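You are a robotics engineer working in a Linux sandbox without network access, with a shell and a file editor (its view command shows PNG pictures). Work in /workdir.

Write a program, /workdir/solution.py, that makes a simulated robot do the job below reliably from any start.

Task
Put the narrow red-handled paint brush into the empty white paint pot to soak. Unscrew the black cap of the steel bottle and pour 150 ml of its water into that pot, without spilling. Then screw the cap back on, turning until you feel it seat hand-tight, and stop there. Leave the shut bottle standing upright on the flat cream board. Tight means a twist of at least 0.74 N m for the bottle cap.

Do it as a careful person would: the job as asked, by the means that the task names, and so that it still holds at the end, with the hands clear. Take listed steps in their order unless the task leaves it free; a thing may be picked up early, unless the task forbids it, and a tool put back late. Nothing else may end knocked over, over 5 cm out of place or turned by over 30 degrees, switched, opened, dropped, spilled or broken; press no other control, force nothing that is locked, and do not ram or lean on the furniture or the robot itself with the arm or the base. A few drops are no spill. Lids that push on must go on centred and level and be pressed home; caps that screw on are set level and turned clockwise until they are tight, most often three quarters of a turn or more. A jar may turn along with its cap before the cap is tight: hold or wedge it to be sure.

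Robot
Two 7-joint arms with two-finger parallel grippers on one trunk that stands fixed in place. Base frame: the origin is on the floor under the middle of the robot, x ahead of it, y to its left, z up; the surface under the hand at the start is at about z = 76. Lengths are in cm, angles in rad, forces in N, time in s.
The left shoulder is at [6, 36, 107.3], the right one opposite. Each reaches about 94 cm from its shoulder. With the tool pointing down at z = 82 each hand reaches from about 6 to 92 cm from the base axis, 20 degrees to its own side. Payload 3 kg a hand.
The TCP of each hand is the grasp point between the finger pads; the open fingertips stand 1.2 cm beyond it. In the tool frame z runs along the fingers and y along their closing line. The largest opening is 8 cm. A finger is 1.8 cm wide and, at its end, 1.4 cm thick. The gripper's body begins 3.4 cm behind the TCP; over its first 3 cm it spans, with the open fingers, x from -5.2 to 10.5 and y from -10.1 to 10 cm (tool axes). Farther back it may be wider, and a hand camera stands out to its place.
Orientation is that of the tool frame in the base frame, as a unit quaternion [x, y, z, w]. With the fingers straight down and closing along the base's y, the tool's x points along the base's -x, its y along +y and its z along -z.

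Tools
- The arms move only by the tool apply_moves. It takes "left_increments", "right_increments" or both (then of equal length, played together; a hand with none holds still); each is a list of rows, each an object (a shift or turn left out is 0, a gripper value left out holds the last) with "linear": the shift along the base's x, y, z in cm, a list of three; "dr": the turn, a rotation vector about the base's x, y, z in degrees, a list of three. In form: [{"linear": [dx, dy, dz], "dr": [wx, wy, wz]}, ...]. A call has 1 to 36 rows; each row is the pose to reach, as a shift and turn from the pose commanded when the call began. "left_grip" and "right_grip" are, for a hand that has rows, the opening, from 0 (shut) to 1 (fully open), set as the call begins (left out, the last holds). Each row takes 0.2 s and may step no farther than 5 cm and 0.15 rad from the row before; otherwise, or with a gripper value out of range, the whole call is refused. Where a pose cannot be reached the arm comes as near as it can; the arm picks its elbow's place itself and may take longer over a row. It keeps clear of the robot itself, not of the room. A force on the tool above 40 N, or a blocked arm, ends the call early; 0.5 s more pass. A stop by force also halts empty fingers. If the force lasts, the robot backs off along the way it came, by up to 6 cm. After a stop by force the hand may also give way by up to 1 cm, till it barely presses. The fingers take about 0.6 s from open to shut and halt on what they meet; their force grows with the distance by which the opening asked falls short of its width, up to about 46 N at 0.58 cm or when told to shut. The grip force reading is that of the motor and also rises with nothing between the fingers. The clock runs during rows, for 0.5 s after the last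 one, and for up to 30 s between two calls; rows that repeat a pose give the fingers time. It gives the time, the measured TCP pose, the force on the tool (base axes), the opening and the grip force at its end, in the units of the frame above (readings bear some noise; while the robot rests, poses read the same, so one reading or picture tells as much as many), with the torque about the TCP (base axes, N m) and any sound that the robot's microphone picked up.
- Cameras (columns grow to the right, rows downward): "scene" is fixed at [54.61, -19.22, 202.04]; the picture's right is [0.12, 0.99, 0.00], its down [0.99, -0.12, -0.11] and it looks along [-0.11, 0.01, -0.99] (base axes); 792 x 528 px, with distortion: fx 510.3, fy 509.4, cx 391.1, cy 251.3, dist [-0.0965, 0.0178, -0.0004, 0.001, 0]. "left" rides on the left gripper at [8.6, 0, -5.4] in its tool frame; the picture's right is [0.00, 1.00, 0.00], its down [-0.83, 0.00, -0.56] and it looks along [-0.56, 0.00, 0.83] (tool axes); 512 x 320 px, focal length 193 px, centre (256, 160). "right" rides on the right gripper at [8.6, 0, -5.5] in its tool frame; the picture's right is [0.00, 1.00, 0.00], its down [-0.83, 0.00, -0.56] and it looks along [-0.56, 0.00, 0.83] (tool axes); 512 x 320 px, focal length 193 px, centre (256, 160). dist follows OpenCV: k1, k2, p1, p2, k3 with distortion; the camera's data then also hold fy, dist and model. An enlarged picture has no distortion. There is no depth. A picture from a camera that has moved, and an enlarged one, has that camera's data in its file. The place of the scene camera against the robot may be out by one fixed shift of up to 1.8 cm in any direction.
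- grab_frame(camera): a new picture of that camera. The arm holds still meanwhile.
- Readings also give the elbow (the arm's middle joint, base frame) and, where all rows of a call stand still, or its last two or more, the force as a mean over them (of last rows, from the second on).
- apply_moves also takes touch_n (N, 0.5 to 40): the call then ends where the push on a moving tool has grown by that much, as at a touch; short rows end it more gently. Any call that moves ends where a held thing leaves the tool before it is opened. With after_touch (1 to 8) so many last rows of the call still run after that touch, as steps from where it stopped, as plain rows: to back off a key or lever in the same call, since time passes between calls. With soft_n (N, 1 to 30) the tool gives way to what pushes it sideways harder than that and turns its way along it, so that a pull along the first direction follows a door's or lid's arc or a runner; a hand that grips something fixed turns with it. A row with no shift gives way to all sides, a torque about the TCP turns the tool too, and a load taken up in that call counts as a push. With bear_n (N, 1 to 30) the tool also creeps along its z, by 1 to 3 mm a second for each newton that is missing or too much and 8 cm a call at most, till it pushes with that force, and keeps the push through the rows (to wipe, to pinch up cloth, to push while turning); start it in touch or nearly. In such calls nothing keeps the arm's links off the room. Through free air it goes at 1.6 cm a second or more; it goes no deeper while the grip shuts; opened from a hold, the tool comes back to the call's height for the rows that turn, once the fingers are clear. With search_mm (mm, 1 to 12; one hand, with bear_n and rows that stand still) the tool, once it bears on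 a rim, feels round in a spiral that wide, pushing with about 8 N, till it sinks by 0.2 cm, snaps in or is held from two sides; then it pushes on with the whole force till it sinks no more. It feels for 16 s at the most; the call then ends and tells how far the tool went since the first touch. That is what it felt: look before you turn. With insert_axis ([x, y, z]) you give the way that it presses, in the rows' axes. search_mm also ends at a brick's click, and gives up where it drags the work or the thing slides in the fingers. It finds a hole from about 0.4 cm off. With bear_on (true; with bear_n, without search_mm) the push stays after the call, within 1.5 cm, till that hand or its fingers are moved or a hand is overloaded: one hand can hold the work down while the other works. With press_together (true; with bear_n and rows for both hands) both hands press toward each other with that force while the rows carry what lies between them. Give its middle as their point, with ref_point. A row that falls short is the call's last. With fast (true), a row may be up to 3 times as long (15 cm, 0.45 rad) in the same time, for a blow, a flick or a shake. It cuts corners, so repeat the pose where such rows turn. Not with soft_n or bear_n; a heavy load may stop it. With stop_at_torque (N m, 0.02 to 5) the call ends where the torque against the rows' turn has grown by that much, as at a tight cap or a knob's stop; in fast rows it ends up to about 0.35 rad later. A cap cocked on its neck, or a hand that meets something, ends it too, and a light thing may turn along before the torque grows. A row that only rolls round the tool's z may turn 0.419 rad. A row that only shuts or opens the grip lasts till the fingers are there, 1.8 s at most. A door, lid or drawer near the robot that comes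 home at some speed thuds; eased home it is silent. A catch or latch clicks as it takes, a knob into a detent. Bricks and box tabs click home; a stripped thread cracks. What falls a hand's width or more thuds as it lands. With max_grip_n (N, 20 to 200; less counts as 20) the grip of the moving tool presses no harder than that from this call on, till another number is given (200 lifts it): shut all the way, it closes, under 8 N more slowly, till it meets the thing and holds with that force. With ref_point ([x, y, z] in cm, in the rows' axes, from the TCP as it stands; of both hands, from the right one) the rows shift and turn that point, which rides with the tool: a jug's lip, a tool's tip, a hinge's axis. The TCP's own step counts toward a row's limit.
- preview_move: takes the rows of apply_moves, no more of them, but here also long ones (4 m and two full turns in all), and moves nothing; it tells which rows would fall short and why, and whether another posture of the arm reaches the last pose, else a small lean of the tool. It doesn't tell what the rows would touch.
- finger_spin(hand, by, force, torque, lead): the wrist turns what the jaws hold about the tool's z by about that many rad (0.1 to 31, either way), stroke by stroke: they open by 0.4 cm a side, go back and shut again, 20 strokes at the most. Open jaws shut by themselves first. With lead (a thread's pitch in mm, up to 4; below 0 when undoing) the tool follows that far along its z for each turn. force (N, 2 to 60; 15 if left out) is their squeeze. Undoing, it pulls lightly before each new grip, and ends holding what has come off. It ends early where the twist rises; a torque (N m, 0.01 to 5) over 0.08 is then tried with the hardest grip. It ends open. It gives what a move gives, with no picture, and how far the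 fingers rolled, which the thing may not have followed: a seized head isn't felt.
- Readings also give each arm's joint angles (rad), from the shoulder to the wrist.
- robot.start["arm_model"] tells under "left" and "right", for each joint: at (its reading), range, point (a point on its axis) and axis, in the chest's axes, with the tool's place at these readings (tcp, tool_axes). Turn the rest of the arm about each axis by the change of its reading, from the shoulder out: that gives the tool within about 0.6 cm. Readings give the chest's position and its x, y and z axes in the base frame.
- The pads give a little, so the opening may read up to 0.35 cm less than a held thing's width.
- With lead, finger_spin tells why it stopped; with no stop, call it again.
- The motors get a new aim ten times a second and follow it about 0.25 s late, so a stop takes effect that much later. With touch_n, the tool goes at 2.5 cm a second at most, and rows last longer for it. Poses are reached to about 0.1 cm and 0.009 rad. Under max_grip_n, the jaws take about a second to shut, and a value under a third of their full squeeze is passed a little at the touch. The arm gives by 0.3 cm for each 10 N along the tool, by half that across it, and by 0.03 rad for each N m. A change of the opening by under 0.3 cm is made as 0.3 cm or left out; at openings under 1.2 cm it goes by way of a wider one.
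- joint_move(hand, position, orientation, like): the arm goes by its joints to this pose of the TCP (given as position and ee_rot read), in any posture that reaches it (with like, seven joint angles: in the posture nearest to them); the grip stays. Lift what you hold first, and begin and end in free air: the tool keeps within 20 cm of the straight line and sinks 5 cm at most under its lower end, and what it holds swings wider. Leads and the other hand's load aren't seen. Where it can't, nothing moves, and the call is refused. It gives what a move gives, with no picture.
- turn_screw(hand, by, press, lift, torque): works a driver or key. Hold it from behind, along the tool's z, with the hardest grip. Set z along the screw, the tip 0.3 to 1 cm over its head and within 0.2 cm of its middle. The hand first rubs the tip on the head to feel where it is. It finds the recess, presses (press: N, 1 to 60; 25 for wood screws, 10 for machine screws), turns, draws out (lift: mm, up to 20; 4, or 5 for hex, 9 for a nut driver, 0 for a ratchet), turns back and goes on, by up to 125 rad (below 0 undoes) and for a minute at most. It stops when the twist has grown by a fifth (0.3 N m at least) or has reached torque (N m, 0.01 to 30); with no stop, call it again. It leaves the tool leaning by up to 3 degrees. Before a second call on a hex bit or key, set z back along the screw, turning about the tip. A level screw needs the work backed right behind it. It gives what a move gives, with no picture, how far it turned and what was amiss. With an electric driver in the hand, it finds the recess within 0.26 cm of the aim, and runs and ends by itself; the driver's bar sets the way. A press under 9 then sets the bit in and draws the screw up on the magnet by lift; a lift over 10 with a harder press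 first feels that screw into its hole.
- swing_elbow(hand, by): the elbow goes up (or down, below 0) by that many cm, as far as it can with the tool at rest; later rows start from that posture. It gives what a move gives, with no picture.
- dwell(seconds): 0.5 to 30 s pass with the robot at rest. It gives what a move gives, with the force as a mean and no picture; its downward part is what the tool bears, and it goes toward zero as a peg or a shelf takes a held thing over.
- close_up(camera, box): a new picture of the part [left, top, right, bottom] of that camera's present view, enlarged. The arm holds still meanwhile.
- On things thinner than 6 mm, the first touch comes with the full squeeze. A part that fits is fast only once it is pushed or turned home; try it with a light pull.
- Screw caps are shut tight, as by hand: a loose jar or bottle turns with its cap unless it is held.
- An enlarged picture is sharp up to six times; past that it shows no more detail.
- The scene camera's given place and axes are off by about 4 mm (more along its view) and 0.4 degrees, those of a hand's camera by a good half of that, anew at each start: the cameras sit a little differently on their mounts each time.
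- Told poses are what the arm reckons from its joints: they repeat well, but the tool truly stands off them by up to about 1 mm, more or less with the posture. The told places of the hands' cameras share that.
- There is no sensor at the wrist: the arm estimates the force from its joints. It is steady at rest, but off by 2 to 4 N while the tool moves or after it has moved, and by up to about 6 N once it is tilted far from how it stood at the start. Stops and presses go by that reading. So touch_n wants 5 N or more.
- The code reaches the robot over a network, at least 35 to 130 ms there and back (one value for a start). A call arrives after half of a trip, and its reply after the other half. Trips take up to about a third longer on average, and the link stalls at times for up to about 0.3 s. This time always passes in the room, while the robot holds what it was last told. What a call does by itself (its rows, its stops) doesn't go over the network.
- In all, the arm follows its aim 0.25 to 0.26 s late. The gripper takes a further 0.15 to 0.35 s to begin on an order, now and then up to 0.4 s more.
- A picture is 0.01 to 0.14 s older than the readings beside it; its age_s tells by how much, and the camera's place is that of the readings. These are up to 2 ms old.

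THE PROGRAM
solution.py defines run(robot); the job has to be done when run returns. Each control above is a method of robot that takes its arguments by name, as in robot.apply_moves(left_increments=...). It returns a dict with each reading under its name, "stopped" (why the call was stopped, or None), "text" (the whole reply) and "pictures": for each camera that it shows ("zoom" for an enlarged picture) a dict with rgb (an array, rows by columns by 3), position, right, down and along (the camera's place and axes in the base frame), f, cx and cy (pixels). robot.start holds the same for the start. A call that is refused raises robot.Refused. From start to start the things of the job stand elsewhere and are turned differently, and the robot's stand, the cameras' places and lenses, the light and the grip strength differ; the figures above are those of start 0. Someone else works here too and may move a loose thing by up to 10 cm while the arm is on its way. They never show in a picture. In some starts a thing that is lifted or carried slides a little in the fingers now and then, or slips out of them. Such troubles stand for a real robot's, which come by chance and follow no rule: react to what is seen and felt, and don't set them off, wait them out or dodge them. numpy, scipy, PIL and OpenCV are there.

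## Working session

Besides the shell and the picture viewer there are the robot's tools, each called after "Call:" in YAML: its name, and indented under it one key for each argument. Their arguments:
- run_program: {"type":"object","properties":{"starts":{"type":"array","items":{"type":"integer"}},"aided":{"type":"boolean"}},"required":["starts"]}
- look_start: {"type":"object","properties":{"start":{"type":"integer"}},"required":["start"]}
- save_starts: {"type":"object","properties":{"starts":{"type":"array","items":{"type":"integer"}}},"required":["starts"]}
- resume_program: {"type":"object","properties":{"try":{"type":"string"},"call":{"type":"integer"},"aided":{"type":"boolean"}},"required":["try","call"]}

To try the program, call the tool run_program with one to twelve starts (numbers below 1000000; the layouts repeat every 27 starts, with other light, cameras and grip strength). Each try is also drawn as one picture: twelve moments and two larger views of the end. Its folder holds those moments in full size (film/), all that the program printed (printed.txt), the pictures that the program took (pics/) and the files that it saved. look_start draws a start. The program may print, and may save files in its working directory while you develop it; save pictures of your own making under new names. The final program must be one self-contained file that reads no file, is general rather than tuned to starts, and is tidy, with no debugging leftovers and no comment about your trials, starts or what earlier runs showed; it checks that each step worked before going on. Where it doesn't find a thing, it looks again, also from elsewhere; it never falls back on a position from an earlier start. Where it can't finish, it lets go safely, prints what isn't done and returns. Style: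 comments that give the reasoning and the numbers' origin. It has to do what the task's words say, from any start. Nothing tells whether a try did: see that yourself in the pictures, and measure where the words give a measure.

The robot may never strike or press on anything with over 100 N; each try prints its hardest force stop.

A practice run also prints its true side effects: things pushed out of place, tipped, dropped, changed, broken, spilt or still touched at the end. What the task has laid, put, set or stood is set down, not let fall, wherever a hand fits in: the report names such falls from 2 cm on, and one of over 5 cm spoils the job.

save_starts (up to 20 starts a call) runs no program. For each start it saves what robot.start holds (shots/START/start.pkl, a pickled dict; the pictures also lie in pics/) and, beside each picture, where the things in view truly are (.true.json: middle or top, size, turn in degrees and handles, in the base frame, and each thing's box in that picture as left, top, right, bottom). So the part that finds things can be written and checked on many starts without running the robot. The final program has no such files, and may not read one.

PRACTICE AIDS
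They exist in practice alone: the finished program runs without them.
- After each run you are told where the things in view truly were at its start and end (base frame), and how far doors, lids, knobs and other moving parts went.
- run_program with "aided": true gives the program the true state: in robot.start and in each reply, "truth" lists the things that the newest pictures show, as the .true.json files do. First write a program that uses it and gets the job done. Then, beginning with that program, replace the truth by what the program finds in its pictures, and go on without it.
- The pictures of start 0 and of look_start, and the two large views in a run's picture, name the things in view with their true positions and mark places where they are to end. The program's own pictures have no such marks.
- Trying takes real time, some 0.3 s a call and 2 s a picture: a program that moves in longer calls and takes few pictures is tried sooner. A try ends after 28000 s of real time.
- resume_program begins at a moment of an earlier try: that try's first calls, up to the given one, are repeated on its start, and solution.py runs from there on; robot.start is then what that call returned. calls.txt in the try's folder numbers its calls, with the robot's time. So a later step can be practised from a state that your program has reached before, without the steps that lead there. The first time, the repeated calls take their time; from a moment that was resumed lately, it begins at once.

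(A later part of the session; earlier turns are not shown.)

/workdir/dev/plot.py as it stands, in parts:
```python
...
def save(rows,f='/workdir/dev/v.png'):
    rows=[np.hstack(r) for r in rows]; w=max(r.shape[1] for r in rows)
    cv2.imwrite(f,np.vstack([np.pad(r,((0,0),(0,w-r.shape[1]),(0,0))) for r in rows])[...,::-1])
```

```bash
cd /workdir && sed -n 960,1480p solution.py
```

```text
        self.poses = {}                    # (x, y, bearing) of the things that stand on the table
        self.handle = None                 # tip and end of the brush in the pot, from the pot's foot
        self.set_heights(np.full((len(GRID[0]), len(GRID[1])), CAP_TOP))

    def foot(self, thing):
        return on_table(self.poses[thing])

    def set_heights(self, heights):
        solid = GRID[2] - TABLE <= heights[..., None]
        self.room = (ndimage.distance_transform_edt(~solid) * CELL).astype(np.float32)

    def distance(self, points, skip=()):
        """From each point to the nearest thing that is not named in skip."""
        cells = (points - [axis[0] for axis in GRID]) / CELL
        room = ndimage.map_coordinates(self.room, np.moveaxis(cells, -1, 0), order=1, mode="nearest")
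        for column, radius, top in self.columns:
            room = np.minimum(room, cylinder_distance(points, column, radius, top))
        for thing, radius, height in (("pot", POT_RIM, POT_HEIGHT), ("bottle", 3.5, CAP_TOP)):
            if thing in self.poses and thing not in skip:
                room = np.minimum(room, cylinder_distance(points, self.foot(thing), radius, TABLE + height))
        if self.handle is not None:
            room = np.minimum(room, segment_distance(points - self.foot("pot"), *self.handle) - 1.3)
        return room

    def free_spots(self, radius, skip):
        """Places with so much bare cloth all round them. They lie no nearer to the table's front
        than the pot, the board or the bottle does, as the cloth hangs over that edge."""
        nearest = min(pose[0] for thing, pose in self.poses.items() if thing != "brush")
        spots = mesh(np.arange(nearest, 90, 4), np.arange(-40, 41, 4), [TABLE])
        over = spots[:, None] + np.vstack([circle(8) * radius / 2, circle(16) * radius]) + 3 * UP
        return spots[(self.distance(over, skip).min(1) > 2.5) & ~self.is_on_board(spots, radius)]

    def is_on_board(self, places, more=0.0):
        off = (places - self.foot("board")) @ turn(UP, self.poses["board"][2])
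        return (np.abs(off[..., :2]) < BOARD_HALF + more).all(-1)


class Planner:
    """Plays motions of one hand through on the models, many alternatives at a time.

    A path is a list of poses joined by straight legs. Each gets a penalty: infinite where it is
    out of reach, or nearer than margin to an obstacle or than spare to a joint's stop; else it
    grows as these come near."""

    def __init__(self, hand, world, skip=(), hull=None, other=None, margin=1.0, spare=0.05):
        self.hand, self.arm, self.world, self.skip = hand, hand.arm, world, skip
        self.margin, self.spare = margin, spare
        self.hull = hand.hull() if hull is None else hull
        self.other = hand.other.bulk() if other is None else other

    def clearance(self, joints):
        arm = self.arm
        places, tools = arm.poses(joints)
        points = np.concatenate([places[:, None] + self.hull @ np.swapaxes(tools, 1, 2),
                                 arm.balls(joints)], 1)
        radii = np.append(np.zeros(len(self.hull)), arm.radii + 0.5)
        fore = np.append(np.ones(len(self.hull), bool), arm.links >= 5)
        free = np.append(np.ones(len(self.hull), bool), arm.links > 1)
        room = self.world.distance(points[:, free], self.skip) - radii[free]
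        own = points[:, len(self.hull):][:, arm.links == 1]
        body = norm(points[:, fore, None] - own[:, None]).min(2) - 7.5 - radii[fore]
        room = np.minimum(room.min(1), body.min(1))
        centres, sizes = self.other
        if len(sizes):
            squares = ((points ** 2).sum(2)[..., None] + (centres ** 2).sum(1) - 2 * points @ centres.T)
            gaps = np.sqrt(np.maximum(squares, 0)) - sizes - radii[:, None]
            # The robot's own guard wants more room between the arms' links than this job has
            # between the two grippers.
            gaps[:, len(self.hull):] -= 2.0
            room = np.minimum(room, gaps.min((1, 2)))
        return room

    def follow(self, starts, paths):
        """Joints at the end of each path, and its penalty, when begun from the joints given."""
        joints = np.array(np.broadcast_to(starts, (len(paths), 7)))
        places = np.array([[p for p, _ in path] for path in paths])
        tools = np.array([[r for _, r in path] for path in paths])
        slack, room = np.full(len(paths), 9.0), np.full(len(paths), 99.0)
        place, tool = self.arm.poses(joints)
        for leg in range(places.shape[1]):
            live = np.flatnonzero((slack > self.spare) & (room > self.margin))
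            if not len(live):
                break
            shift, spin = places[:, leg] - place, np.zeros((len(paths), 3))
            spin[live] = turn_between(tool[live], tools[live, leg])
            count = int(np.ceil(max(norm(shift[live]).max() / 4, norm(spin).max() / 0.22, 1e-6)))
            for t in np.arange(1, count + 1) / count:
                turned = Rotation.from_rotvec(t * spin[live]).as_matrix() @ tool[live]
                joints[live], error = self.arm.solve((place + t * shift)[live], turned, joints[live], 3)
                near = np.where(error < 0.01, self.arm.slack(joints[live]), 0)
                slack[live] = np.minimum(slack[live], near)
                room[live] = np.minimum(room[live], self.clearance(joints[live]))
                live = live[(slack[live] > self.spare) & (room[live] > self.margin)]
                if not len(live):
                    break
            place, tool = places[:, leg], tools[:, leg]
        penalty = 4 * np.maximum(0.35 - slack, 0) + 0.4 * np.maximum(self.margin + 2.5 - room, 0)
        return joints, np.where((slack > self.spare) & (room > self.margin), penalty, np.inf)

    def enter(self, paths, costs=0.0, seeds=16, most=40):
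        """Ways to go along the paths from any posture, the best first, as tuples of
        (cost, index of the path, joints at its start, joints at its end)."""
        arm, random = self.arm, np.random.default_rng(0)
        index = np.repeat(np.arange(len(paths)), seeds)
        places = np.array([path[0][0] for path in paths])[index]
        tools = np.array([path[0][1] for path in paths])[index]
        # Guesses with the elbow up and the arm turned toward the place, and the present posture.
        joints = random.uniform([-0.5, -0.3, -0.7, 1.4, -2.2, 0.4, -3.2],
                                [0.5, 0.8, 0.7, 2.5, 2.2, 1.9, 1.7], (len(index), 7))
        joints[:, 0] -= arm.side * bearing(places - arm.shoulder) + 0.8 * joints[:, 2]
        joints[::seeds] = self.hand.joints
        near = norm(places - arm.shoulder) < 96
        if not near.any():
            return []
        joints, error = arm.solve(places[near], tools[near], joints[near], 18)
        good = (error < 0.01) & (arm.slack(joints) > self.spare)
        index, joints = index[near][good], joints[good]
        _, distinct = np.unique(np.column_stack([index, np.round(joints / 0.5)]), axis=0,
                                return_index=True)
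        index, joints = index[distinct], joints[distinct]
        if not len(index):
            return []
        ends, penalty = self.follow(joints, [paths[i] for i in index])
        # Twisted upper arms sweep wide, and long ways through joint space take time.
        penalty += (np.broadcast_to(costs, len(paths))[index] + 0.25 * joints[:, 2] ** 2
                    + 0.06 * norm(joints - self.hand.joints))
        order = [k for k in np.argsort(penalty)[:most] if np.isfinite(penalty[k])]
        return [(penalty[k], index[k], joints[k], ends[k]) for k in order]

    def route(self, goal, attempt):
        """Postures that lead to the goal on free straight legs through joint space, or None."""
        start, random = self.hand.joints, np.random.default_rng(attempt)
        ends = self.clearance(np.array([start, goal]))
        t = np.linspace(0, 1, 17)[1:-1]
        # Near its ends a way need not be freer than the ends themselves are.
        need = np.minimum(4.0, np.minimum(ends[0] - 0.3 + 8 * t, ends[1] - 0.3 + 8 * (1 - t)))

        def free(corners):
            lengths = np.cumsum([0, *norm(np.diff(corners, axis=0))])
            dense = np.linspace(0, 1, int(lengths[-1] / 0.1) + 3)[1:-1]
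            way = np.array([np.interp(dense * lengths[-1], lengths, c) for c in corners.T]).T
            return (self.clearance(way) > np.interp(dense, t, need)).all()

        if not attempt and free(np.array([start, goal])):
            return [goal]
        lift = np.array([0, -0.45, 0, -0.2, 0, 0.5, 0])          # raises the hand
        for spread in np.linspace(0.1, 1.0, 250):
            vias = start + np.outer([0.15, 0.85], goal - start) + random.uniform(0, 2 * spread) * lift
            vias += spread * (random.normal(0, 0.5, 7) + random.normal(0, 0.2, (2, 7)))
            vias = np.clip(vias, self.arm.low + 0.1, self.arm.high - 0.1)
            if free(np.vstack([start, vias, goal])):
                return [*vias, goal]
        return None

    def travel(self, goal):
        """Really go to a posture. Tells whether the arm got there."""
        for attempt in range(4):
            route = self.route(goal, attempt)
            if route is not None and all(self.hand.swing_to(posture) for posture in route):
                return True
        return False


# ------------------------------------------------------------------------ keeping an eye on it

# Lowest scores that count as found. Other things on the table fit these outlines less well.
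SURE = {"pot": 0.5, "bottle": 0.5, "board": 0.58, "brush": 0.68}


class Bench:
    """The two hands, the cameras and what they have found."""

    def __init__(self, robot):
        readings = dict(robot.start)
        self.left, self.right = self.hands = [Hand(robot, name, readings) for name in ("left", "right")]
        self.left.other, self.right.other = self.right, self.left
        self.world = World([hand.arm.shoulder for hand in self.hands])
        self.scene_cloth = None
        views = [self.scene(robot.start["pictures"]["scene"])]
        views += [hand.view(robot.start["pictures"][hand.name]) for hand in self.hands]
        tones = [view.cloth_tone() for view in views]
        views = [view.classify(tone) for view, tone in zip(views, tones) if tone is not None]
        self.edge = table_edges(views)[0] if views else 25.0

    def scene(self, picture=None):
        view = View(picture or self.left.call("grab_frame", camera="scene")["pictures"]["scene"])
        view.doubt = 1.5
        for hand in self.hands:
            view.hide_balls(*hand.bulk())
        return view if self.scene_cloth is None else view.classify(self.scene_cloth)

    def go(self, hand, poses, costs=0.0):
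        """Bring a hand to the best of these poses by a free way. Tells whether it got there."""
        planner = Planner(hand, self.world)
        ways = planner.enter([[pose] for pose in poses], costs)
        return any(planner.travel(joints) for _, _, joints, _ in ways[:3])

    def park(self, hand, variant=0):
        """High up on its own side, where its camera has the table in view. From over the front
        edge, tall things show against the cloth and not against the pale floor."""
        ahead, aside = [(4, 32), (22, 14), (12, 52)][variant % 3]
        side = hand.arm.side
        poses = [camera_pose(np.array([min(self.edge + ahead, 58) + more, side * aside - 4, 134]),
                             np.array([self.edge + 36, side * aside * 0.7 - 4, TABLE]), 0.0)
                 for more in (0, 5, 10)]
        return self.go(hand, poses, [0, 1, 2])

    def survey(self, things):
        """Find things anywhere on the table and map the rest of it, with both hands empty."""
        for variant in range(3):
            views = []
            for hand in self.hands:
                self.park(hand, variant)
            for hand in self.hands:
                picture = hand.picture()
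                if hand.cloth is None:
                    error, score = camera_error(View(picture), *hand.pose)
                    hand.mount = error if score > 0.35 else hand.mount
                    hand.cloth = hand.view(picture).cloth_tone()
                views += [hand.view(picture)] if hand.cloth is not None else []
            view = self.scene()
            self.scene_cloth = view.cloth_tone() if self.scene_cloth is None else self.scene_cloth
            views += [view.classify(self.scene_cloth)] if self.scene_cloth is not None else []
            if not views:
                continue
            self.edge, back = table_edges(views)
            found = {thing: find(thing, views, self.edge) for thing in things}
            found = {thing: pose for thing, (pose, score) in found.items() if score > SURE[thing]}
            self.world.poses.update(found)
            things = [thing for thing in things if thing not in found]
            if not variant or found:
                self.map_clutter(views, back)
            if not things:
                return
        raise GiveUp(f"cannot see the {' or the '.join(things)}")

    def map_clutter(self, views, back):
        """The job's things are cut out of the map with some room to spare, as they may be moved."""
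        poses = self.world.poses
        flat = {"board": mesh([-11, 11], [-15, 15], [0, 1.2]), "brush": mesh([-12, 12], [-2, 2], [0, 1.5])}
        tall = {"pot": lathe([(POT_RIM + 1, 0), (POT_RIM + 1, POT_HEIGHT + 1)]),
                "bottle": lathe([(BOTTLE_RADIUS + 1.5, 0), (BOTTLE_RADIUS + 1.5, CAP_TOP)])}
        heights = clutter_heights(views, *[[laid(bodies[thing], poses[thing]) for thing in bodies if thing in poses]
                                           for bodies in (flat, tall)])
        cells = mesh(GRID[0], GRID[1]).reshape(*heights.shape, 2)
        for thing, radius in (("pot", POT_RIM + 2.5), ("bottle", BOTTLE_RADIUS + 3.5)):
            if thing in poses:
                heights[norm(cells - poses[thing][:2]) < radius] = 0
        heights[GRID[0] < self.edge + 3] = 0
        heights[GRID[0] > max(back, self.edge + 65) + 3] = 99        # the wall behind the table
        self.world.set_heights(heights)

    def locate(self, thing, hand):
        """Look at a thing again, with this hand's camera and, if that won't do, with the others.
        Gives how far it is from where it was thought to be; infinite if it is not seen. It takes
        all cameras to believe that it has moved, while a poor fit shows that it is still there."""
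        old, views, unsure = self.world.poses[thing], [], np.inf
        for look in (hand.look, hand.other.look, self.scene):
            views.append(look())
            pose, score = find(thing, views, self.edge, old)
            shift = shift_of(thing, old, pose)
            if score > SURE[thing] and (shift < 2.5 or len(views) == 3):
                self.world.poses[thing] = pose
                return shift
            if score > 0.7 * SURE[thing] and shift < 1.2:
                unsure = shift
        return unsure

    def way_has_changed(self, hand, thing):
        """Whether a tall thing near the hand, other than the one it is after, has been moved."""
        near = [other for other in ("pot", "bottle") if other != thing and other in self.world.poses
                and norm((self.world.foot(other) - hand.pose[0])[:2]) < 30]
        return any(2.5 < self.locate(other, hand) < np.inf for other in near)

    def see_brush_in_pot(self):
        """Find the pot and, leaning in it, the brush. Tells whether the brush is there."""
        views = [self.left.look(), self.right.look(), self.scene()]
        pose, score = find("pot", views, self.edge, self.world.poses["pot"])
        if score > SURE["pot"]:
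            self.world.poses["pot"] = pose
        ends, score = find_leaning_brush(views, self.world.foot("pot"))
        if score > 0.55:
            self.world.handle = ends - self.world.foot("pot")
        return score > 0.55

    def check_pot(self, hand):
        """Tells whether the pot with the brush is still where it was."""
        if self.locate("pot", hand) < 1.5:
            return True
        self.see_brush_in_pot()
        return False


# --------------------------------------------------------------------------------- the brush

BRUSH = mesh(np.linspace(-BRUSH_HALF, BRUSH_HALF, 9), [-1.3, 1.3], [0.6])
# Grips as (place along the brush, lean of the tool toward the handle's end, camera's bearing).
# Only the last 5 cm of the handle stay outside the pot. The camera meets the table at 0.37 rad.
SOAK_GRIPS = [(-8.5, lean, camera) for lean in (0.3, 0.15, 0.0, -0.15) for camera in (0.0, np.pi)]
SHIFT_GRIPS = [(place, lean, camera) for place in (-7.0, 0.0, 3.5) for lean in (-0.3, 0.0, 0.3)
               for camera in (0.0, np.pi)]


def grip_on_brush(grip):
    """The tool's pose in the brush's frame, with the fingertips 0.3 cm above the table."""
    place, lean, camera = grip
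    return np.array([place, 0, 0.75 + 0.5 * abs(lean)]), turn([0, 1, 0], -lean) @ downward(camera)


def holding_brush(middle, axes, grip):
    place, tool = grip_on_brush(grip)
    return middle + axes @ place, axes @ tool


def pick_path(pose, grip):
    place, tool = holding_brush(on_table(pose, BRUSH_LEVEL), turn(UP, pose[2]), grip)
    return [(place + height * UP, tool) for height in (11, 5, 0)]


def soak_path(pot, side, roll, grip):
    """Straight down, already leaning toward side as it will rest: at 52 degrees with its tip
    3.6 cm off the middle, the brush ends 0.4 cm from both the floor and the rim."""
    axes = turn(UP, side + np.pi) @ turn([0, 1, 0], np.radians(52)) @ turn([1, 0, 0], roll)
    tip = pot - 3.6 * heading(side) + (POT_FLOOR + 0.6) * UP
    place, tool = holding_brush(tip - BRUSH_HALF * axes[:, 0], axes, grip)
    return [(place + offset, tool) for offset in (15 * UP, 2 * UP, 0, -7 * tool[:, 2] + 2 * UP)]


def best_per_path(ways):
    best = {}
    for way in ways:
        best.setdefault(way[1], way)
    return best


class BrushWork:
    """Stands the brush in the pot, bristles down."""

    def __init__(self, bench):
        self.bench, self.world = bench, bench.world

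    def planner(self, hand):
        return Planner(hand, self.world, hull=hand.hull(5.0, NOTHING), margin=0.5)

    def picks(self, hand, pose, grips):
        paths = [pick_path(pose, grip) for grip in grips]
        return best_per_path(self.planner(hand).enter(paths, most=500))

    def soaks(self, hand, grip):
        """The handle is best left pointing away from the right arm, which will bring the bottle.
        Rolled onto its edge, the brush can be put into a pot that is otherwise too far off."""
        pot = self.world.foot("pot")
        for rolls in ([0.0], [-0.9, -0.5, 0.5, 0.9]):
            leans = mesh(np.arange(12) * np.pi / 6, rolls)
            costs = 0.5 * np.abs(wrap(leans[:, 0] - bearing(pot - self.bench.right.arm.shoulder)))
            paths = [soak_path(pot, *lean, grip) for lean in leans]
            ways = self.planner(hand).enter(paths, costs + 2 * np.abs(leans[:, 1]), seeds=8)
            if ways:
                return [(cost, leans[index], joints) for cost, index, joints, _ in ways]
        return []

    def plan(self, pose):
        """(hand, grip, posture to begin from) to take the brush as it lies right into the pot."""
        options = []
        for hand in self.bench.hands:
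            for index, (cost, _, joints, _) in self.picks(hand, pose, SOAK_GRIPS).items():
                grip = SOAK_GRIPS[index]
                options += [(cost + more, hand, grip, joints) for more, _, _ in self.soaks(hand, grip)[:1]]
        return min(options, key=lambda option: option[0])[1:] if options else None

    def pick(self, hand, grip, joints):
        """Look twice on the way down, since the brush may have been moved meanwhile."""
        if not Planner(hand, self.world).travel(joints) or self.bench.way_has_changed(hand, "brush"):
            return False
        hand.grip(5.0)
        for stage in (1, 2):
            if self.bench.locate("brush", hand) > 2.5:
                hand.shift(6 * (stage - 1) * UP)
                return False
            path = pick_path(self.world.poses["brush"], grip)
            hand.glide((path[stage][0] + (stage - 1) * UP, path[stage][1]), step=2.0)
        hand.glide(path[2], step=0.3, touch_n=8.0)
        held = 1.0 < hand.grip(0.0) < 3.0
        if held:
            place, tool = grip_on_brush(grip)
            hand.load = (BRUSH - place) @ tool
            held = hand.glide(path[1], path[0], step=2.0) and hand.width > 1.0
        if not held:
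            hand.release(5.0)
            hand.glide(path[0])
        return held

    def put_in(self, hand, grip):
        for _ in range(4):
            way = next((way for way in self.soaks(hand, grip)[:3] if hand.width > 1.0
                        and Planner(hand, self.world).travel(way[2])), None)
            if way is None or hand.width < 1.0:
                return False
            if self.bench.locate("pot", hand) > 2.0 or self.bench.way_has_changed(hand, "pot"):
                continue
            above, near, inside, away = soak_path(self.world.foot("pot"), *way[1], grip)
            if hand.glide(above) and hand.glide(near, step=0.5, touch_n=6.0):
                hand.feel(inside[0] - near[0])
                hand.release(4.5)
                hand.glide(away, (away[0] + 8 * UP, away[1]), step=1.5)
                return True
            hand.glide(above)
        return False

    def lay_down(self, hand, grip, poses):
        """Lay the held brush at the first of these poses that it can be brought to."""
        for pose in poses:
            path = pick_path(pose, grip)
            ways = self.planner(hand).enter([path])
            if ways and Planner(hand, self.world).travel(ways[0][2]):
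                hand.glide((path[2][0] + 2 * UP, path[2][1]), step=1.5)
                hand.feel(-2 * UP)
                hand.release(5.0)
                hand.glide(path[0])
                self.world.poses["brush"] = pose
                return True
        return False

    def resting_poses(self, hand):
        """Free places for the brush, those first that both this hand and the one nearest to the
        pot reach with ease."""
        spots, pot = self.world.free_spots(6.0, ()), self.world.foot("pot")
        nearest = min(self.bench.hands, key=lambda hand: norm(hand.arm.shoulder - pot))
        effort = [np.abs(norm((spots - user.arm.shoulder)[:, :2]) - 55) for user in (hand, nearest)]
        spots = spots[np.argsort(np.max(effort, 0))[:24:2]]
        poses = [spot * FLAT + angle * UP for spot in spots for angle in np.arange(8) * np.pi / 4]
        return [pose for pose in poses if self.world.distance(laid(BRUSH + 3 * UP, pose)).min() > 3]

    def bring_nearer(self):
        """The handle's end is out of reach: take the brush wherever it can be, and lay it better."""
        old = self.world.poses["brush"]
        options = [(way[0], hand, SHIFT_GRIPS[index], way[2]) for hand in self.bench.hands
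                   for index, way in self.picks(hand, old, SHIFT_GRIPS).items()]
        for _, hand, grip, joints in sorted(options, key=lambda option: option[0])[:4]:
            good = list(itertools.islice((pose for pose in self.resting_poses(hand)
                                          if self.picks(hand, pose, [grip]) and self.plan(pose)), 3))
            if good:
                if self.pick(hand, grip, joints):
                    self.lay_down(hand, grip, good + [old])
                return
        raise GiveUp("the brush cannot be brought to the pot")

    def run(self):
        for _ in range(8):
            plan = self.plan(self.world.poses["brush"])
            if plan is None:
                self.bring_nearer()
            elif self.pick(*plan):
                hand, grip, _ = plan
                if not self.put_in(hand, grip) and hand.width > 1.0:
                    self.lay_down(hand, grip, [self.world.poses["brush"], *self.resting_poses(hand)])
            for hand in self.bench.hands:
                if len(hand.load) and hand.width > 1.0:
                    raise GiveUp("no place for the brush can be reached")
                hand.release()
                self.bench.park(hand)
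            if self.bench.see_brush_in_pot():
                del self.world.poses["brush"]
                return
            self.bench.survey(["brush", "pot", "bottle"])
        raise GiveUp("the brush does not stay in the pot")


# ------------------------------------------------------------------- ways of moving the bottle

BEARINGS = np.arange(18) * np.pi / 9


def side_grip(foot, angle):
    return foot + GRIP_HEIGHT * UP - SHORT * heading(angle), sideways(angle)


def held_bottle(profile, top):
    """Points on the held bottle in the tool frame. Its lowest 1.5 cm are left out, as these
    are meant to touch."""
    heights = np.linspace(1.5, top, 13)
    place, tool = side_grip(np.zeros(3), 0.0)
    return (lathe(zip(np.interp(heights, *profile), heights), 8) - place) @ tool


OPEN_BOTTLE = held_bottle(BOTTLE_PROFILE, MOUTH)
SHUT_BOTTLE = held_bottle(([CAP_BAND, CAP_TOP], [BOTTLE_RADIUS, 1.0]), CAP_TOP)
HELD_CAP = (CAP[::4] - CAP_GRIP * UP) @ downward(0.0)


def approach_path(foot, angle):
    place, tool = side_grip(foot, angle)
    return [(place - back * tool[:, 2] + up * UP, tool) for back, up in ((13, 4), (7, 0), (0, 0))]


def carry_path(start, goal, height):
    """Up, over and down with the bottle upright and its foot at that height. The pose halfway
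    settles which way round the hand turns."""
    top = (TABLE + GRIP_HEIGHT + height) * UP
    halfway = turn(turn_between(start[1], goal[1]), 0.5) @ start[1]
    return [(start[0] * FLAT + top, start[1]), ((start[0] + goal[0]) / 2 * FLAT + top, halfway),
            (goal[0] * FLAT + top, goal[1]), goal]


CARRY_HEIGHTS = (4.0, 11.0, 20.0)        # over the board, the hand over the pot, over everything


def cap_path(foot, angle):
    """Down onto the cap, a little clockwise (for the last of the tightening) and half a turn back."""
    place = foot + CAP_GRIP * UP
    turned = [(place, downward(angle + share * np.pi)) for share in (0, -0.1, 0.5, 1)]
    return [(place + 9 * UP, downward(angle))] + turned


def tipped_bottle(lip, toward, hand_side, tilt):
    """The tool pose that has the bottle tipped toward a bearing, with its lip at a place."""
    axis = np.cos(tilt) * UP + np.sin(tilt) * heading(toward)
    down = np.cos(tilt) * heading(toward) - np.sin(tilt) * UP
    tool = frame(heading(toward + hand_side * np.pi / 2), axis)
    return lip - NECK_RADIUS * down - (MOUTH - GRIP_HEIGHT) * axis - SHORT * tool[:, 2], tool
```

```bash
cd /workdir && python3 - <<'E'
from PIL import Image, ImageDraw
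import glob
ims=[]
for d in sorted(glob.glob('runs/043_*')):
    im=Image.open(d+'/film.png').convert('RGB')
    w,h=im.size
    c=im.crop((0,600,640,1000)).resize((520,325))
    ImageDraw.Draw(c).text((5,5),d[-8:],fill=(255,255,0))
    ims.append(c)
S=Image.new('RGB',(520*3,325*4))
for i,c in enumerate(ims): S.paste(c,((i%3)*520,(i//3)*325))
S.save('dev/v.png')
E
for d in runs/043_*; do echo "$d $(grep -c . $d/calls.txt) $(grep -i -c -E 'thud|slid|left the tool|crack' $d/calls.txt)"; done; sed -n 150,175p runs/043_start129/calls.txt | cut -c1-200
```

```text
runs/043_start129 237 0
runs/043_start130 258 0
runs/043_start131 228 0
runs/043_start132 280 0
runs/043_start133 241 0
runs/043_start134 274 0
runs/043_start135 252 0
runs/043_start136 252 0
runs/043_start137 292 0
runs/043_start138 276 0
runs/043_start139 333 0
runs/043_start140 232 0
150 194.8 s close_up
151 195.7 s apply_moves
152 195.8 s close_up
153 196.7 s apply_moves
154 196.8 s close_up
155 197.7 s apply_moves
156 197.8 s close_up
157 198.7 s apply_moves
158 198.8 s close_up
159 199.7 s apply_moves
160 199.8 s close_up
161 200.7 s apply_moves
162 200.8 s close_up
163 201.7 s apply_moves
164 201.9 s close_up
165 202.9 s apply_moves
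166 205.6 s dwell
167 205.7 s close_up
168 207.8 s apply_moves
169 207.9 s grab_frame
170 210.6 s apply_moves
171 211.6 s apply_moves
172 211.7 s grab_frame
173 213.7 s apply_moves
174 213.8 s grab_frame
175 215.7 s apply_moves
```

View /workdir/dev/v.png

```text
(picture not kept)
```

```bash
cd /workdir && sed -n 1480,1980p solution.py
```

```text
def lip_height(back, tilt):
    """The least height of the lip at which bottle and gripper stay 2 cm off the pot and the bottle's
    foot 4 cm off the table."""
    for height in np.arange(POT_HEIGHT + 2, 45, 0.25):
        place, tool = tipped_bottle(np.array([-back, 0, height]), 0.0, 1, tilt)
        points = place + np.vstack([GRIPPER, OPEN_BOTTLE]) @ tool.T
        if cylinder_distance(points, np.zeros(3), POT_RIM, POT_HEIGHT).min() > 2 and points[:, 2].min() > 5.4:
            return height


# The lip's way. Even a full bottle holds its water up to 50 degrees. While the lip is high it
# stays short of the pot's middle, as the stream curves forward. Near level the whole neck is over
# the pot, so that what runs back along it drips in too.
TILTS = np.radians([0, 25, 50, 60, 70, 80, 90, 106])
LIP_BACK = [17.0, 10.0, 3.0, 2.5, 1.5, -0.5, -0.5, -0.5]
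LIP_HEIGHT = [lip_height(back, tilt) for back, tilt in zip(LIP_BACK, TILTS)]


def pour_pose(pot, toward, hand_side, tilt):
    lip = pot - np.interp(tilt, TILTS, LIP_BACK) * heading(toward) + np.interp(tilt, TILTS, LIP_HEIGHT) * UP
    return tipped_bottle(lip, toward, hand_side, tilt)


def watch_point(pot, side, reach):
    """From 26 degrees off the pot's axis the foot of half its wall shows over the near rim."""
    return pot + reach * (0.44 * heading(side) + 0.9 * UP)


def watch_pose(pot, side, roll, reach):
    """The camera is aimed so that the pot shows above the held cap, in the upper part of the picture."""
    eye = watch_point(pot, side, reach)
    along = unit(pot + 5 * UP - eye)
    down = unit(np.cross(along, np.cross(heading(side + roll) - 0.3 * UP, along)))
    return camera_pose(eye, eye + along + 0.25 * down, side + roll)


# ------------------------------------------------------------------------ measuring the water

WANTED = 150.0            # ml
POT_TAPER = 0.09          # by which the pot's inner radius grows with height


def capacity(tilt):
    """What the bottle can hold at a tilt, in ml: its inside below the lip, in cubes of 2.5 mm."""
    points = mesh(*[np.arange(-3.125, 3.2, 0.25)] * 2, np.arange(0.4, MOUTH, 0.25))
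    radius = np.interp(points[:, 2], [SHOULDER, NECK_FOOT], [BOTTLE_RADIUS, NECK_RADIUS]) - 0.2
    points = points[norm(points[:, :2]) < radius] - [BORE, 0, MOUTH]
    return (points[:, 2] * np.cos(tilt) < points[:, 0] * np.sin(tilt)).sum() * 0.25 ** 3


def pot_volume(level):
    top = POT_FLOOR_RADIUS + POT_TAPER * level
    return np.pi / 3 * level * (POT_FLOOR_RADIUS ** 2 + POT_FLOOR_RADIUS * top + top ** 2)


def far_wall(pot, eye, levels, count):
    """Points on the pot's wall opposite a camera. Below level 0 they run on over the floor."""
    ways = heading(bearing(pot - eye) + np.linspace(-1.1, 1.1, count))
    levels = np.asarray(levels)[:, None, None]
    radii = POT_FLOOR_RADIUS + levels * np.where(levels > 0, POT_TAPER, 0.7)
    return pot + radii * ways + (POT_FLOOR + np.maximum(levels, 0)) * UP


def unhidden(points, eye, centres, radii):
    """Which points a camera sees past these balls."""
    rays = unit(points - eye)
    along = rays @ (centres - eye).T
    return (norm(centres - eye) ** 2 - along ** 2 > radii ** 2).all(-1)


def brush_balls(world):
    tip, end = world.handle + world.foot("pot")
    return np.linspace(tip, end, 20), np.full(20, 1.6)


class Gauge:
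    """Reads the water in the pot with a camera that stands still.

    The far wall is unrolled into a strip, level against bearing. Water is lighter and bluer than
    the shaded wall, so the strip drops at the water line, where that of the empty pot does not."""

    STEP = 0.02
    LEVELS = np.arange(-1.0, 4.0, STEP)

    def __init__(self, hand, world):
        view = hand.zoom(world.foot("pot") + 8 * UP, 10.0)
        self.hand, (self.foot, self.score) = hand, refine_pot(view, world.foot("pot"))
        self.points = far_wall(self.foot, view.eye, self.LEVELS, 180)
        in_sight = unhidden(far_wall(self.foot, view.eye, [0.0, 2.0], 30), view.eye, *brush_balls(world))
        self.in_sight = in_sight.all(0)
        self.empty = self.strip()

    def pot_has_stayed(self):
        foot, score = refine_pot(self.hand.zoom(self.foot + 8 * UP, 10.0), self.foot)
        return norm(foot - self.foot) < 0.5 and score > 0.4 * self.score

    def strip(self):
        view = self.hand.zoom(self.points[0].mean(0), 6.0)
        colours = np.log(view.sample(view.rgb, self.points) + 4)
        tones = colours.mean(2) + colours[..., 2] - colours[..., 0]
        tones = np.nan_to_num(tones.reshape(len(self.LEVELS), 30, 6).mean(2)[:, self.in_sight])
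        return tones - np.median(tones[self.LEVELS > 3.0])             # the exposure varies

    def read(self):
        """The volume in ml; 0 while the floor is still mostly dry."""
        strip = self.strip()
        change = strip - self.empty
        if np.median(change[(self.LEVELS > -0.5) & (self.LEVELS < 0)]) < 0.2:
            return 0.0
        drops = -ndimage.gaussian_filter1d([strip, change], 4, axis=1, order=1, mode="nearest").max(0)
        # Waves bend the line by up to 4 mm. Its rough level is settled first, by all bearings.
        votes = ndimage.maximum_filter1d(np.clip(drops, 0, 0.04), 10, axis=0).mean(1)
        rough = self.LEVELS[ndimage.gaussian_filter1d(votes, 6).argmax()]
        near = np.abs(self.LEVELS - rough) < 0.4
        levels = np.sort(self.LEVELS[near][drops[near].argmax(0)])
        quarter = len(levels) // 4
        return pot_volume(max(levels[quarter:len(levels) - quarter].mean(), 0.0))


# -------------------------------------------------------------------------------- the bottle

NOBODY = NOTHING, []      # the bulk of an arm that will make way
MOST_SAG = 2.0            # slid further down, the bottle brings the gripper too near to the pot


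class Bottle:
    """Holds and carries the bottle. The holder has it from the side, the turner works its cap.
    While the cap is worked the bottle stands on the table, which keeps it upright."""

    def __init__(self, bench):
        self.bench, self.world = bench, bench.world
        self.holder = self.turner = None
        self.stand = None                  # the holder's pose with the bottle on the table
        self.lifted = self.moved = False
        self.sag = 0.0                     # how far the bottle has slid down in the fingers
        self.tried = []                    # hands and bearings with which taking it has failed

    # ---- planning

    def grips(self, hand, foot, most):
        """Ways to take the bottle from the side, as (cost, bearing, first and last joints)."""
        planner = Planner(hand, self.world, skip=["bottle"], hull=hand.hull(8.0, NOTHING))
        costs = sum(np.abs(wrap(BEARINGS - angle)) < 0.5 for user, angle in self.tried if user is hand)
        ways = planner.enter([approach_path(foot, angle) for angle in BEARINGS], costs, 12, most)
        return [(cost, BEARINGS[index], first, last) for cost, index, first, last in ways]

    def carrier(self, hand, load, **options):
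        return Planner(hand, self.world, skip=["bottle"], hull=hand.hull(6.5, load), **options)

    def turns(self, hand, foot, angles, holder_bulk, costs=0.0, margin=1.0):
        """Ways to turn the cap, one to a bearing, as (cost, bearing, first joints)."""
        planner = Planner(hand, self.world, skip=["bottle"], hull=hand.hull(8.0, NOTHING), other=holder_bulk,
                          margin=margin)
        ways = planner.enter([cap_path(foot, angle) for angle in angles], costs, seeds=10, most=200)
        return [(cost, angles[index], first) for cost, index, first, _ in best_per_path(ways).values()]

    def turning_cost(self, hand, foot, joints, wary=False):
        """What it costs to work the cap while this hand holds the bottle; infinite unless there is
        a choice of bearings, as the lug may rule one out. An elbow may end 2 cm off its plan."""
        ways = self.turns(hand.other, foot, BEARINGS[::3], hand.bulk(joints, NOTHING), margin=1.0 + 2 * wary)
        return ways[0][0] if len(ways) > 1 else np.inf

    def pours(self, hand, joints, wary):
        """Ways to pour, from the bottle held in this posture, as (cost, toward, hand side, path)."""
        pot, start = self.world.foot("pot"), [part[0] for part in hand.arm.poses(joints[None])]
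        options = [(toward, side, height) for toward in BEARINGS for side in (-1, 1) for height in CARRY_HEIGHTS
                   if abs(wrap(toward + side * np.pi / 2 - bearing(start[1][:, 2]))) < 2.4]
        paths = [carry_path(start, pour_pose(pot, toward, side, 0.0), height)
                 + [pour_pose(pot, toward, side, tilt) for tilt in TILTS[1:]] for toward, side, height in options]
        planner = self.carrier(hand, OPEN_BOTTLE, other=NOBODY, **({"margin": 1.6, "spare": 0.13} if wary else {}))
        _, costs = planner.follow(joints, paths)
        costs += [0.02 * height + 0.15 * norm(turn_between(start[1], path[3][1]))
                  for (_, _, height), path in zip(options, paths)]
        return [(costs[k], *options[k][:2], paths[k]) for k in np.argsort(costs) if np.isfinite(costs[k])]

    def watches(self, hand, joints, toward, path, wary):
        """Postures from which the turner sees into the pot and is clear of the holder's whole way."""
        postures = [joints]
        for pose in path:
            postures.append(hand.arm.solve(pose[0][None], pose[1][None], postures[-1][None], 8)[0][0])
        planner = Planner(hand.other, self.world, skip=["bottle"], hull=hand.other.hull(5.0, HELD_CAP),
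                          other=hand.bulk(np.array(postures[1:]), OPEN_BOTTLE[::3]), margin=2.5 + wary)
        pot, poses, costs = self.world.foot("pot"), [], []
        in_the_way = [np.concatenate(parts) for parts in
                      zip(hand.bulk(np.array(postures[-3:]), OPEN_BOTTLE), brush_balls(self.world))]
        for side, reach in mesh(toward + np.linspace(-2.1, 2.1, 13), [34, 42]):
            eye = watch_point(pot, side, reach)
            seen = unhidden(far_wall(pot, eye, [0.0, 2.0], 20), eye, *in_the_way).all(0).mean()
            for roll in (0, np.pi / 2, np.pi, -np.pi / 2) if seen > 0.4 else ():
                poses.append(watch_pose(pot, side, roll, reach))
                # The cap is better not held right over the pot, in case it should slip.
                costs.append(3 * (1 - seen) + 0.04 * (reach - 34) + 0.1 * max(12 - norm((poses[-1][0] - pot)[:2]), 0))
        return planner.enter([[pose] for pose in poses], costs, seeds=4) if poses else []

    def plan_pour(self, hand, joints, wary=False):
        """A wary plan has so much to spare that it still holds if things stand 1 cm otherwise."""
        for cost, toward, side, path in self.pours(hand, joints, wary)[:4]:
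            watches = self.watches(hand, joints, toward, path, wary)
            if watches:
                return cost + watches[0][0], toward, side, path, [way[2] for way in watches[:3]]
        return None

    def plan_hold(self, foot, wary):
        """(holder, bearing, posture to begin from) of a grip that serves the cap and the pour."""
        for hand in (self.bench.right, self.bench.left):
            if not self.turns(hand.other, foot, BEARINGS[::3], NOBODY):
                continue
            options = []
            for cost, angle, first, last in self.grips(hand, foot, 14):
                cost += self.turning_cost(hand, foot, last, wary)
                pour = np.isfinite(cost) and self.plan_pour(hand, last, wary)
                if pour:
                    options.append((cost + pour[0], hand, angle, first))
                if len(options) >= 5:
                    break
            if options:
                return min(options, key=lambda option: option[0])[1:]
        return None

    def plan_carry(self, hand, joints, foot, load, angles=None):
        """(cost, path) to stand the held bottle at a place and draw the open hand back, or None."""
        start = [part[0] for part in hand.arm.poses(joints[None])]
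        ahead = bearing(start[1][:, 2])
        angles = ahead + np.linspace(-2.8, 2.8, 17) if angles is None else angles
        options = [(angle, height) for angle in angles for height in CARRY_HEIGHTS]
        paths = [carry_path(start, side_grip(foot + UP, angle), height) for angle, height in options]
        ends, costs = self.carrier(hand, load).follow(joints, paths)
        good = np.flatnonzero(np.isfinite(costs))
        if not len(good):
            return None
        backs = [approach_path(foot, options[k][0])[::-1] for k in good]
        costs = costs[good] + self.carrier(hand, NOTHING).follow(ends[good], backs)[1]
        costs += [0.02 * options[k][1] + 0.15 * abs(wrap(options[k][0] - ahead)) for k in good]
        return (costs.min(), paths[good[costs.argmin()]]) if np.isfinite(costs.min()) else None

    def plan_move(self, feet):
        """The first of these places that the bottle can be carried to and the grip for it, or Nones."""
        grips = [(hand, grip) for hand in self.bench.hands
                 for grip in self.grips(hand, self.world.foot("bottle"), 10)]
        for foot in feet:
            plans = [self.plan_carry(hand, last, foot, SHUT_BOTTLE) for hand, (*_, last) in grips]
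            options = [(cost + plan[0], hand, angle, first)
                       for (hand, (cost, angle, first, _)), plan in zip(grips, plans) if plan]
            if options:
                return foot, min(options, key=lambda option: option[0])[1:]
        return None, None

    def plan_work(self, cramped):
        """Where to bring the bottle first (None if both hands can work on it as it stands) and the
        grip to take. The arms work best at some 58 cm from their shoulders. A wary plan also keeps
        away from the places that have proved cramped."""
        def grip_at(place, wary):
            shunned = wary and any(norm(place - other) < 5 for other in cramped)
            return None if shunned else self.plan_hold(place, wary)

        foot, spots = self.world.foot("bottle"), self.world.free_spots(9.0, ["bottle"])
        reach = np.array([norm((spots - hand.arm.shoulder)[:, :2]) for hand in self.bench.hands])
        spots = spots[np.argsort(np.abs(reach - 58).max(0) + 0.1 * norm(spots - foot))][:30:3]
        for wary in (True, False)[self.moved:]:
            spot, grip = None, grip_at(foot, wary)
            if grip is None:
                spot, grip = self.plan_move(spot for spot in spots if grip_at(spot, wary))
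            if grip:
                return spot, grip
        raise GiveUp("there is no place where both hands can work on the bottle")

    # ---- holding and carrying

    def shift_by_edges(self, hand):
        """Like Bench.locate, for the bottle right in front of the open hand."""
        old = self.world.foot("bottle")
        foot, score = bottle_ahead(hand.look(bare=True), old)
        if score < 0.5:
            return np.inf
        self.world.poses["bottle"] = foot * FLAT
        return norm(foot - old)

    def shift_by_colour(self, hand):
        return self.bench.locate("bottle", hand)

    def take(self, hand, angle, joints):
        """Look twice on the way in, since the bottle may have been moved meanwhile. From close by
        it has little cloth behind it, so that its edges tell more than its colour."""
        hand.release()
        self.tried.append((hand, angle))
        if not Planner(hand, self.world).travel(joints) or self.bench.way_has_changed(hand, "bottle"):
            return False
        back, looks = hand.aim, [self.shift_by_colour, self.shift_by_edges]
        for stage in (1, 2):
            if next(filter(np.isfinite, (look(hand) for look in looks)), np.inf) > 2.5:
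                hand.glide(back)
                return False
            looks.reverse()
            pose = approach_path(self.world.foot("bottle"), angle)[stage]
            arrived = hand.glide(pose, step=2.0) if stage == 1 else hand.glide(pose, step=0.4, touch_n=6.0)
        if arrived and abs(hand.grip(0.0) - 2 * BOTTLE_RADIUS) < 0.5:
            hand.load = SHUT_BOTTLE
            self.holder, self.turner, self.stand = hand, hand.other, hand.aim
            self.lifted, self.sag, self.tried = False, 0.0, []
            del self.world.poses["bottle"]
            return True
        hand.release()
        hand.glide(back)
        return False

    def is_held(self):
        return self.holder is not None and abs(self.holder.width - 2 * BOTTLE_RADIUS) < 0.5

    def held_foot(self):
        place, tool = self.holder.pose
        return place + SHORT * tool[:, 2] - GRIP_HEIGHT * tool[:, 0]

    def move(self, poses, swing=0.1):
        """Poses are planned for a sound grip. The hand keeps higher by what the bottle has slid."""
        self.lifted = True
        return self.holder.glide(*[(place + self.sag * tool[:, 0], tool) for place, tool in poses],
                                 step=2.5, swing=swing)

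    def see_sag(self):
        """It can only slide further. Past 8.5 cm the fingers close in on the shoulder and the neck."""
        hand = self.holder
        if hand.width < 2 * NECK_RADIUS - 0.6:
            raise GiveUp("the bottle has left the fingers")
        sag, score = bottle_sag(hand.look(bare=True), *hand.pose, np.clip(self.sag - 1, 0, 8))
        self.sag = 11.0 if not self.is_held() else sag if score > 0.55 else self.sag
        return self.sag

    def regrip(self):
        """Stand the bottle down right where it is, if there is room, and grip it afresh. The
        fingers stay close round it meanwhile, so that it cannot topple."""
        hand = self.holder
        low = on_table(hand.aim[0], GRIP_HEIGHT), hand.aim[1]
        planner = self.carrier(hand, hand.load, margin=0.3, spare=0.02)
        if np.isinf(planner.follow(hand.joints, [[low]])[1][0]):
            return False
        gap = hand.aim[0][2] - low[0][2] - self.sag
        if gap > 3:
            hand.shift((2 - gap) * UP, step=0.5, touch_n=8.0)
        hand.feel(low[0] - 0.5 * UP - hand.aim[0])
        hand.grip(2 * BOTTLE_RADIUS + 0.8)
        hand.glide(low, step=0.8)
        hand.grip(0.0)
        self.lifted, self.sag = False, 0.0
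        return self.is_held()

    def carry(self, path, most_sag=MOST_SAG):
        """In short stretches, with a look at the grip after each, so that a bottle that has slid
        down to the table is not dragged over it. Tells whether it came along."""
        place, tool = self.holder.aim
        for pose in between([(place - self.sag * tool[:, 0], tool), *path], 12.0, 0.7):
            arrived = self.move([pose])
            for _ in range(3):
                if self.see_sag() <= MOST_SAG or not self.regrip():
                    break
                arrived = self.move([pose])
            if self.sag > most_sag or not arrived:
                return False
        return True

    def lower(self, pose):
        """Feel for the surface that is meant to be 1 cm under this pose. Tells whether it is met."""
        if self.move([(pose[0] + UP, pose[1])]):
            self.lifted = not self.holder.feel(-(3.5 + self.sag) * UP)
        return self.is_held() and not self.lifted

    def let_go(self):
        hand, foot = self.holder, self.held_foot()
        self.world.poses["bottle"], self.holder = foot * FLAT, None
        hand.release()
        hand.glide(*approach_path(foot + 0.2 * UP, bearing(hand.aim[1][:, 2]))[1::-1], step=1.5)

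    def way_to(self, feet):
        """The path that brings the held bottle to the first of these places that it can reach."""
        plans = (self.plan_carry(self.holder, self.holder.joints, foot, self.holder.load) for foot in feet)
        return next((plan[1] for plan in plans if plan), None)

    def find_again(self):
        for hand in self.bench.hands:
            self.bench.park(hand)
        if np.isinf(self.bench.locate("bottle", self.bench.right)):
            self.bench.survey(["bottle"])

    def hold(self):
        """Take hold of the bottle so that it can be opened and poured from."""
        cramped = []
        for _ in range(8):
            self.find_again()
            self.bench.check_pot(self.bench.left)
            spot, grip = self.plan_work(cramped)
            if not self.take(*grip):
                continue
            if spot is not None:
                path = self.way_to([spot])
                self.moved = bool(path) and self.carry(path[:-1]) and self.lower(path[-1])
                self.put_back_if_lifted()
            elif (np.isfinite(self.turning_cost(self.holder, self.held_foot(), self.holder.joints))
                  and self.plan_pour(self.holder, self.holder.joints)):
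                return
            else:
                cramped, self.moved = cramped + [self.held_foot()], False
            self.let_go()
        raise GiveUp("cannot take hold of the bottle")

    def put_back(self):
        """Stand the bottle where it stood, and grip it afresh, as it may have slid in the fingers."""
        hand, (place, tool) = self.holder, self.stand
        foot, angles = on_table(place + SHORT * tool[:, 2]), [bearing(tool[:, 2])]
        plan = self.plan_carry(hand, hand.joints, foot, hand.load, angles)
        if plan is None and self.bench.park(self.turner):
            plan = self.plan_carry(hand, hand.joints, foot, hand.load, angles)
        if not (plan and self.carry(plan[1][:-1], np.inf) and self.regrip()):
            raise GiveUp("the bottle cannot be stood on the table again")

    def put_back_if_lifted(self):
        if self.is_held() and self.lifted:
            self.put_back()

    def board_spots(self):
        """From the board's middle outward, places that leave 2.5 cm of board all round the bottle."""
        spots = mesh([0, -4, 4], [0, -4, 4, -8, 8], [BOARD_TOP])
        return laid(spots[np.argsort(norm(spots))], self.world.poses["board"])

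    def stands_on_board(self):
        """Steel hardly shows against the cream board, so it is the black cap that is looked for."""
        bench, pose = self.bench, self.world.poses["bottle"]
        bench.locate("board", self.turner)
        views = [bench.left.look(), bench.right.look(), bench.scene()]
        scores = [fit_body(view, view.dark, CAP + BOARD_TOP * UP, pose, 1.2 + view.doubt)[1] for view in views]
        return max(scores) > 0.4 and self.world.is_on_board(on_table(pose), -BOTTLE_RADIUS)

    def put_away(self):
        """The board is looked at again from right over it, where the arm no longer hides it. If
        the grip of the pour does not reach near its middle, the bottle is taken anew."""
        self.bench.park(self.turner)
        self.bench.locate("board", self.turner)
        for attempt in range(6):
            if self.holder is None:
                self.find_again()
                _, grip = self.plan_move(self.board_spots())
                if grip is None:
                    raise GiveUp("the board is out of reach")
                if not self.take(*grip):
                    continue
            path = self.way_to(self.board_spots()[:None if attempt else 5])
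            if path and self.carry(path[:-1]):
                if 2.0 < self.bench.locate("board", self.turner) < np.inf:
                    continue
                self.lower(path[-1])
            self.put_back_if_lifted()
            self.let_go()
            for hand in self.bench.hands:
                self.bench.park(hand)
            if self.stands_on_board():
                return
        raise GiveUp("the bottle does not get onto the board")


# --------------------------------------------------------------------- a cap that has fallen

CAP_MIDDLE = (CAP_FOOT + CAP_BAND) / 2
CAP_RESTS = np.radians([0, 125, 180])    # on its open end, on its side, on its spout


def resting_cap(tilt):
    """Points on the cap as it rests tipped toward its own x, and the middle of its band."""
    points = (CAP - CAP_MIDDLE * UP) @ turn([0, 1, 0], tilt).T
    middle = -points[:, 2].min() * UP
    return points + middle, middle


def unlike(tones, ground):
    """The glossy cap is mostly darker than the ground, in places lighter, and less purple."""
    light, green, _ = np.moveaxis(tones - ground, -1, 0)
    return np.tanh(np.abs(light) + 8 * np.maximum(green, 0))


def cap_likeness(view, places):
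    """How much each place looks like a spot of the cap's size on even ground; nan if unseen."""
    ways = np.array([view.axes[0], view.axes[1]])
    middle, ring = (view.sample(view.tones(1.0), places[:, None] + 2 * UP + radius * circle(10)[:, :2] @ ways)
                    for radius in (1.3, 4.2))
    ground = np.median(np.where(np.isfinite(ring), ring, middle[:, :1]), 1, keepdims=True)
    return unlike(middle, ground).mean(1) - average(unlike(ring, ground), 1)


def fit_fallen_cap(views, place):
    """Score, tilt, place and bearing of the spout of the cap near a place, from close-ups."""
    channels, fits = [], []
    for view in views:
        tones = view.tones(1.0)
        channels.append(unlike(tones, np.nanmedian(view.sample(tones, place + 5.5 * circle(36)), 0)))
    for tilt in CAP_RESTS:
        for angle in np.arange(24) * np.pi / 12 if tilt == CAP_RESTS[1] else [0.0]:
            body = place + resting_cap(tilt)[0] @ turn(UP, -angle)
            outlines = [view.outline(body, 48) for view in views]

            def score(shifts, gap):
                return sum(average(step_across(view, channel, points + shifts[:, None], outward, max(gap, 0.2)), 1)
                           for view, channel, (points, outward) in zip(views, channels, outlines)) / len(views)
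```

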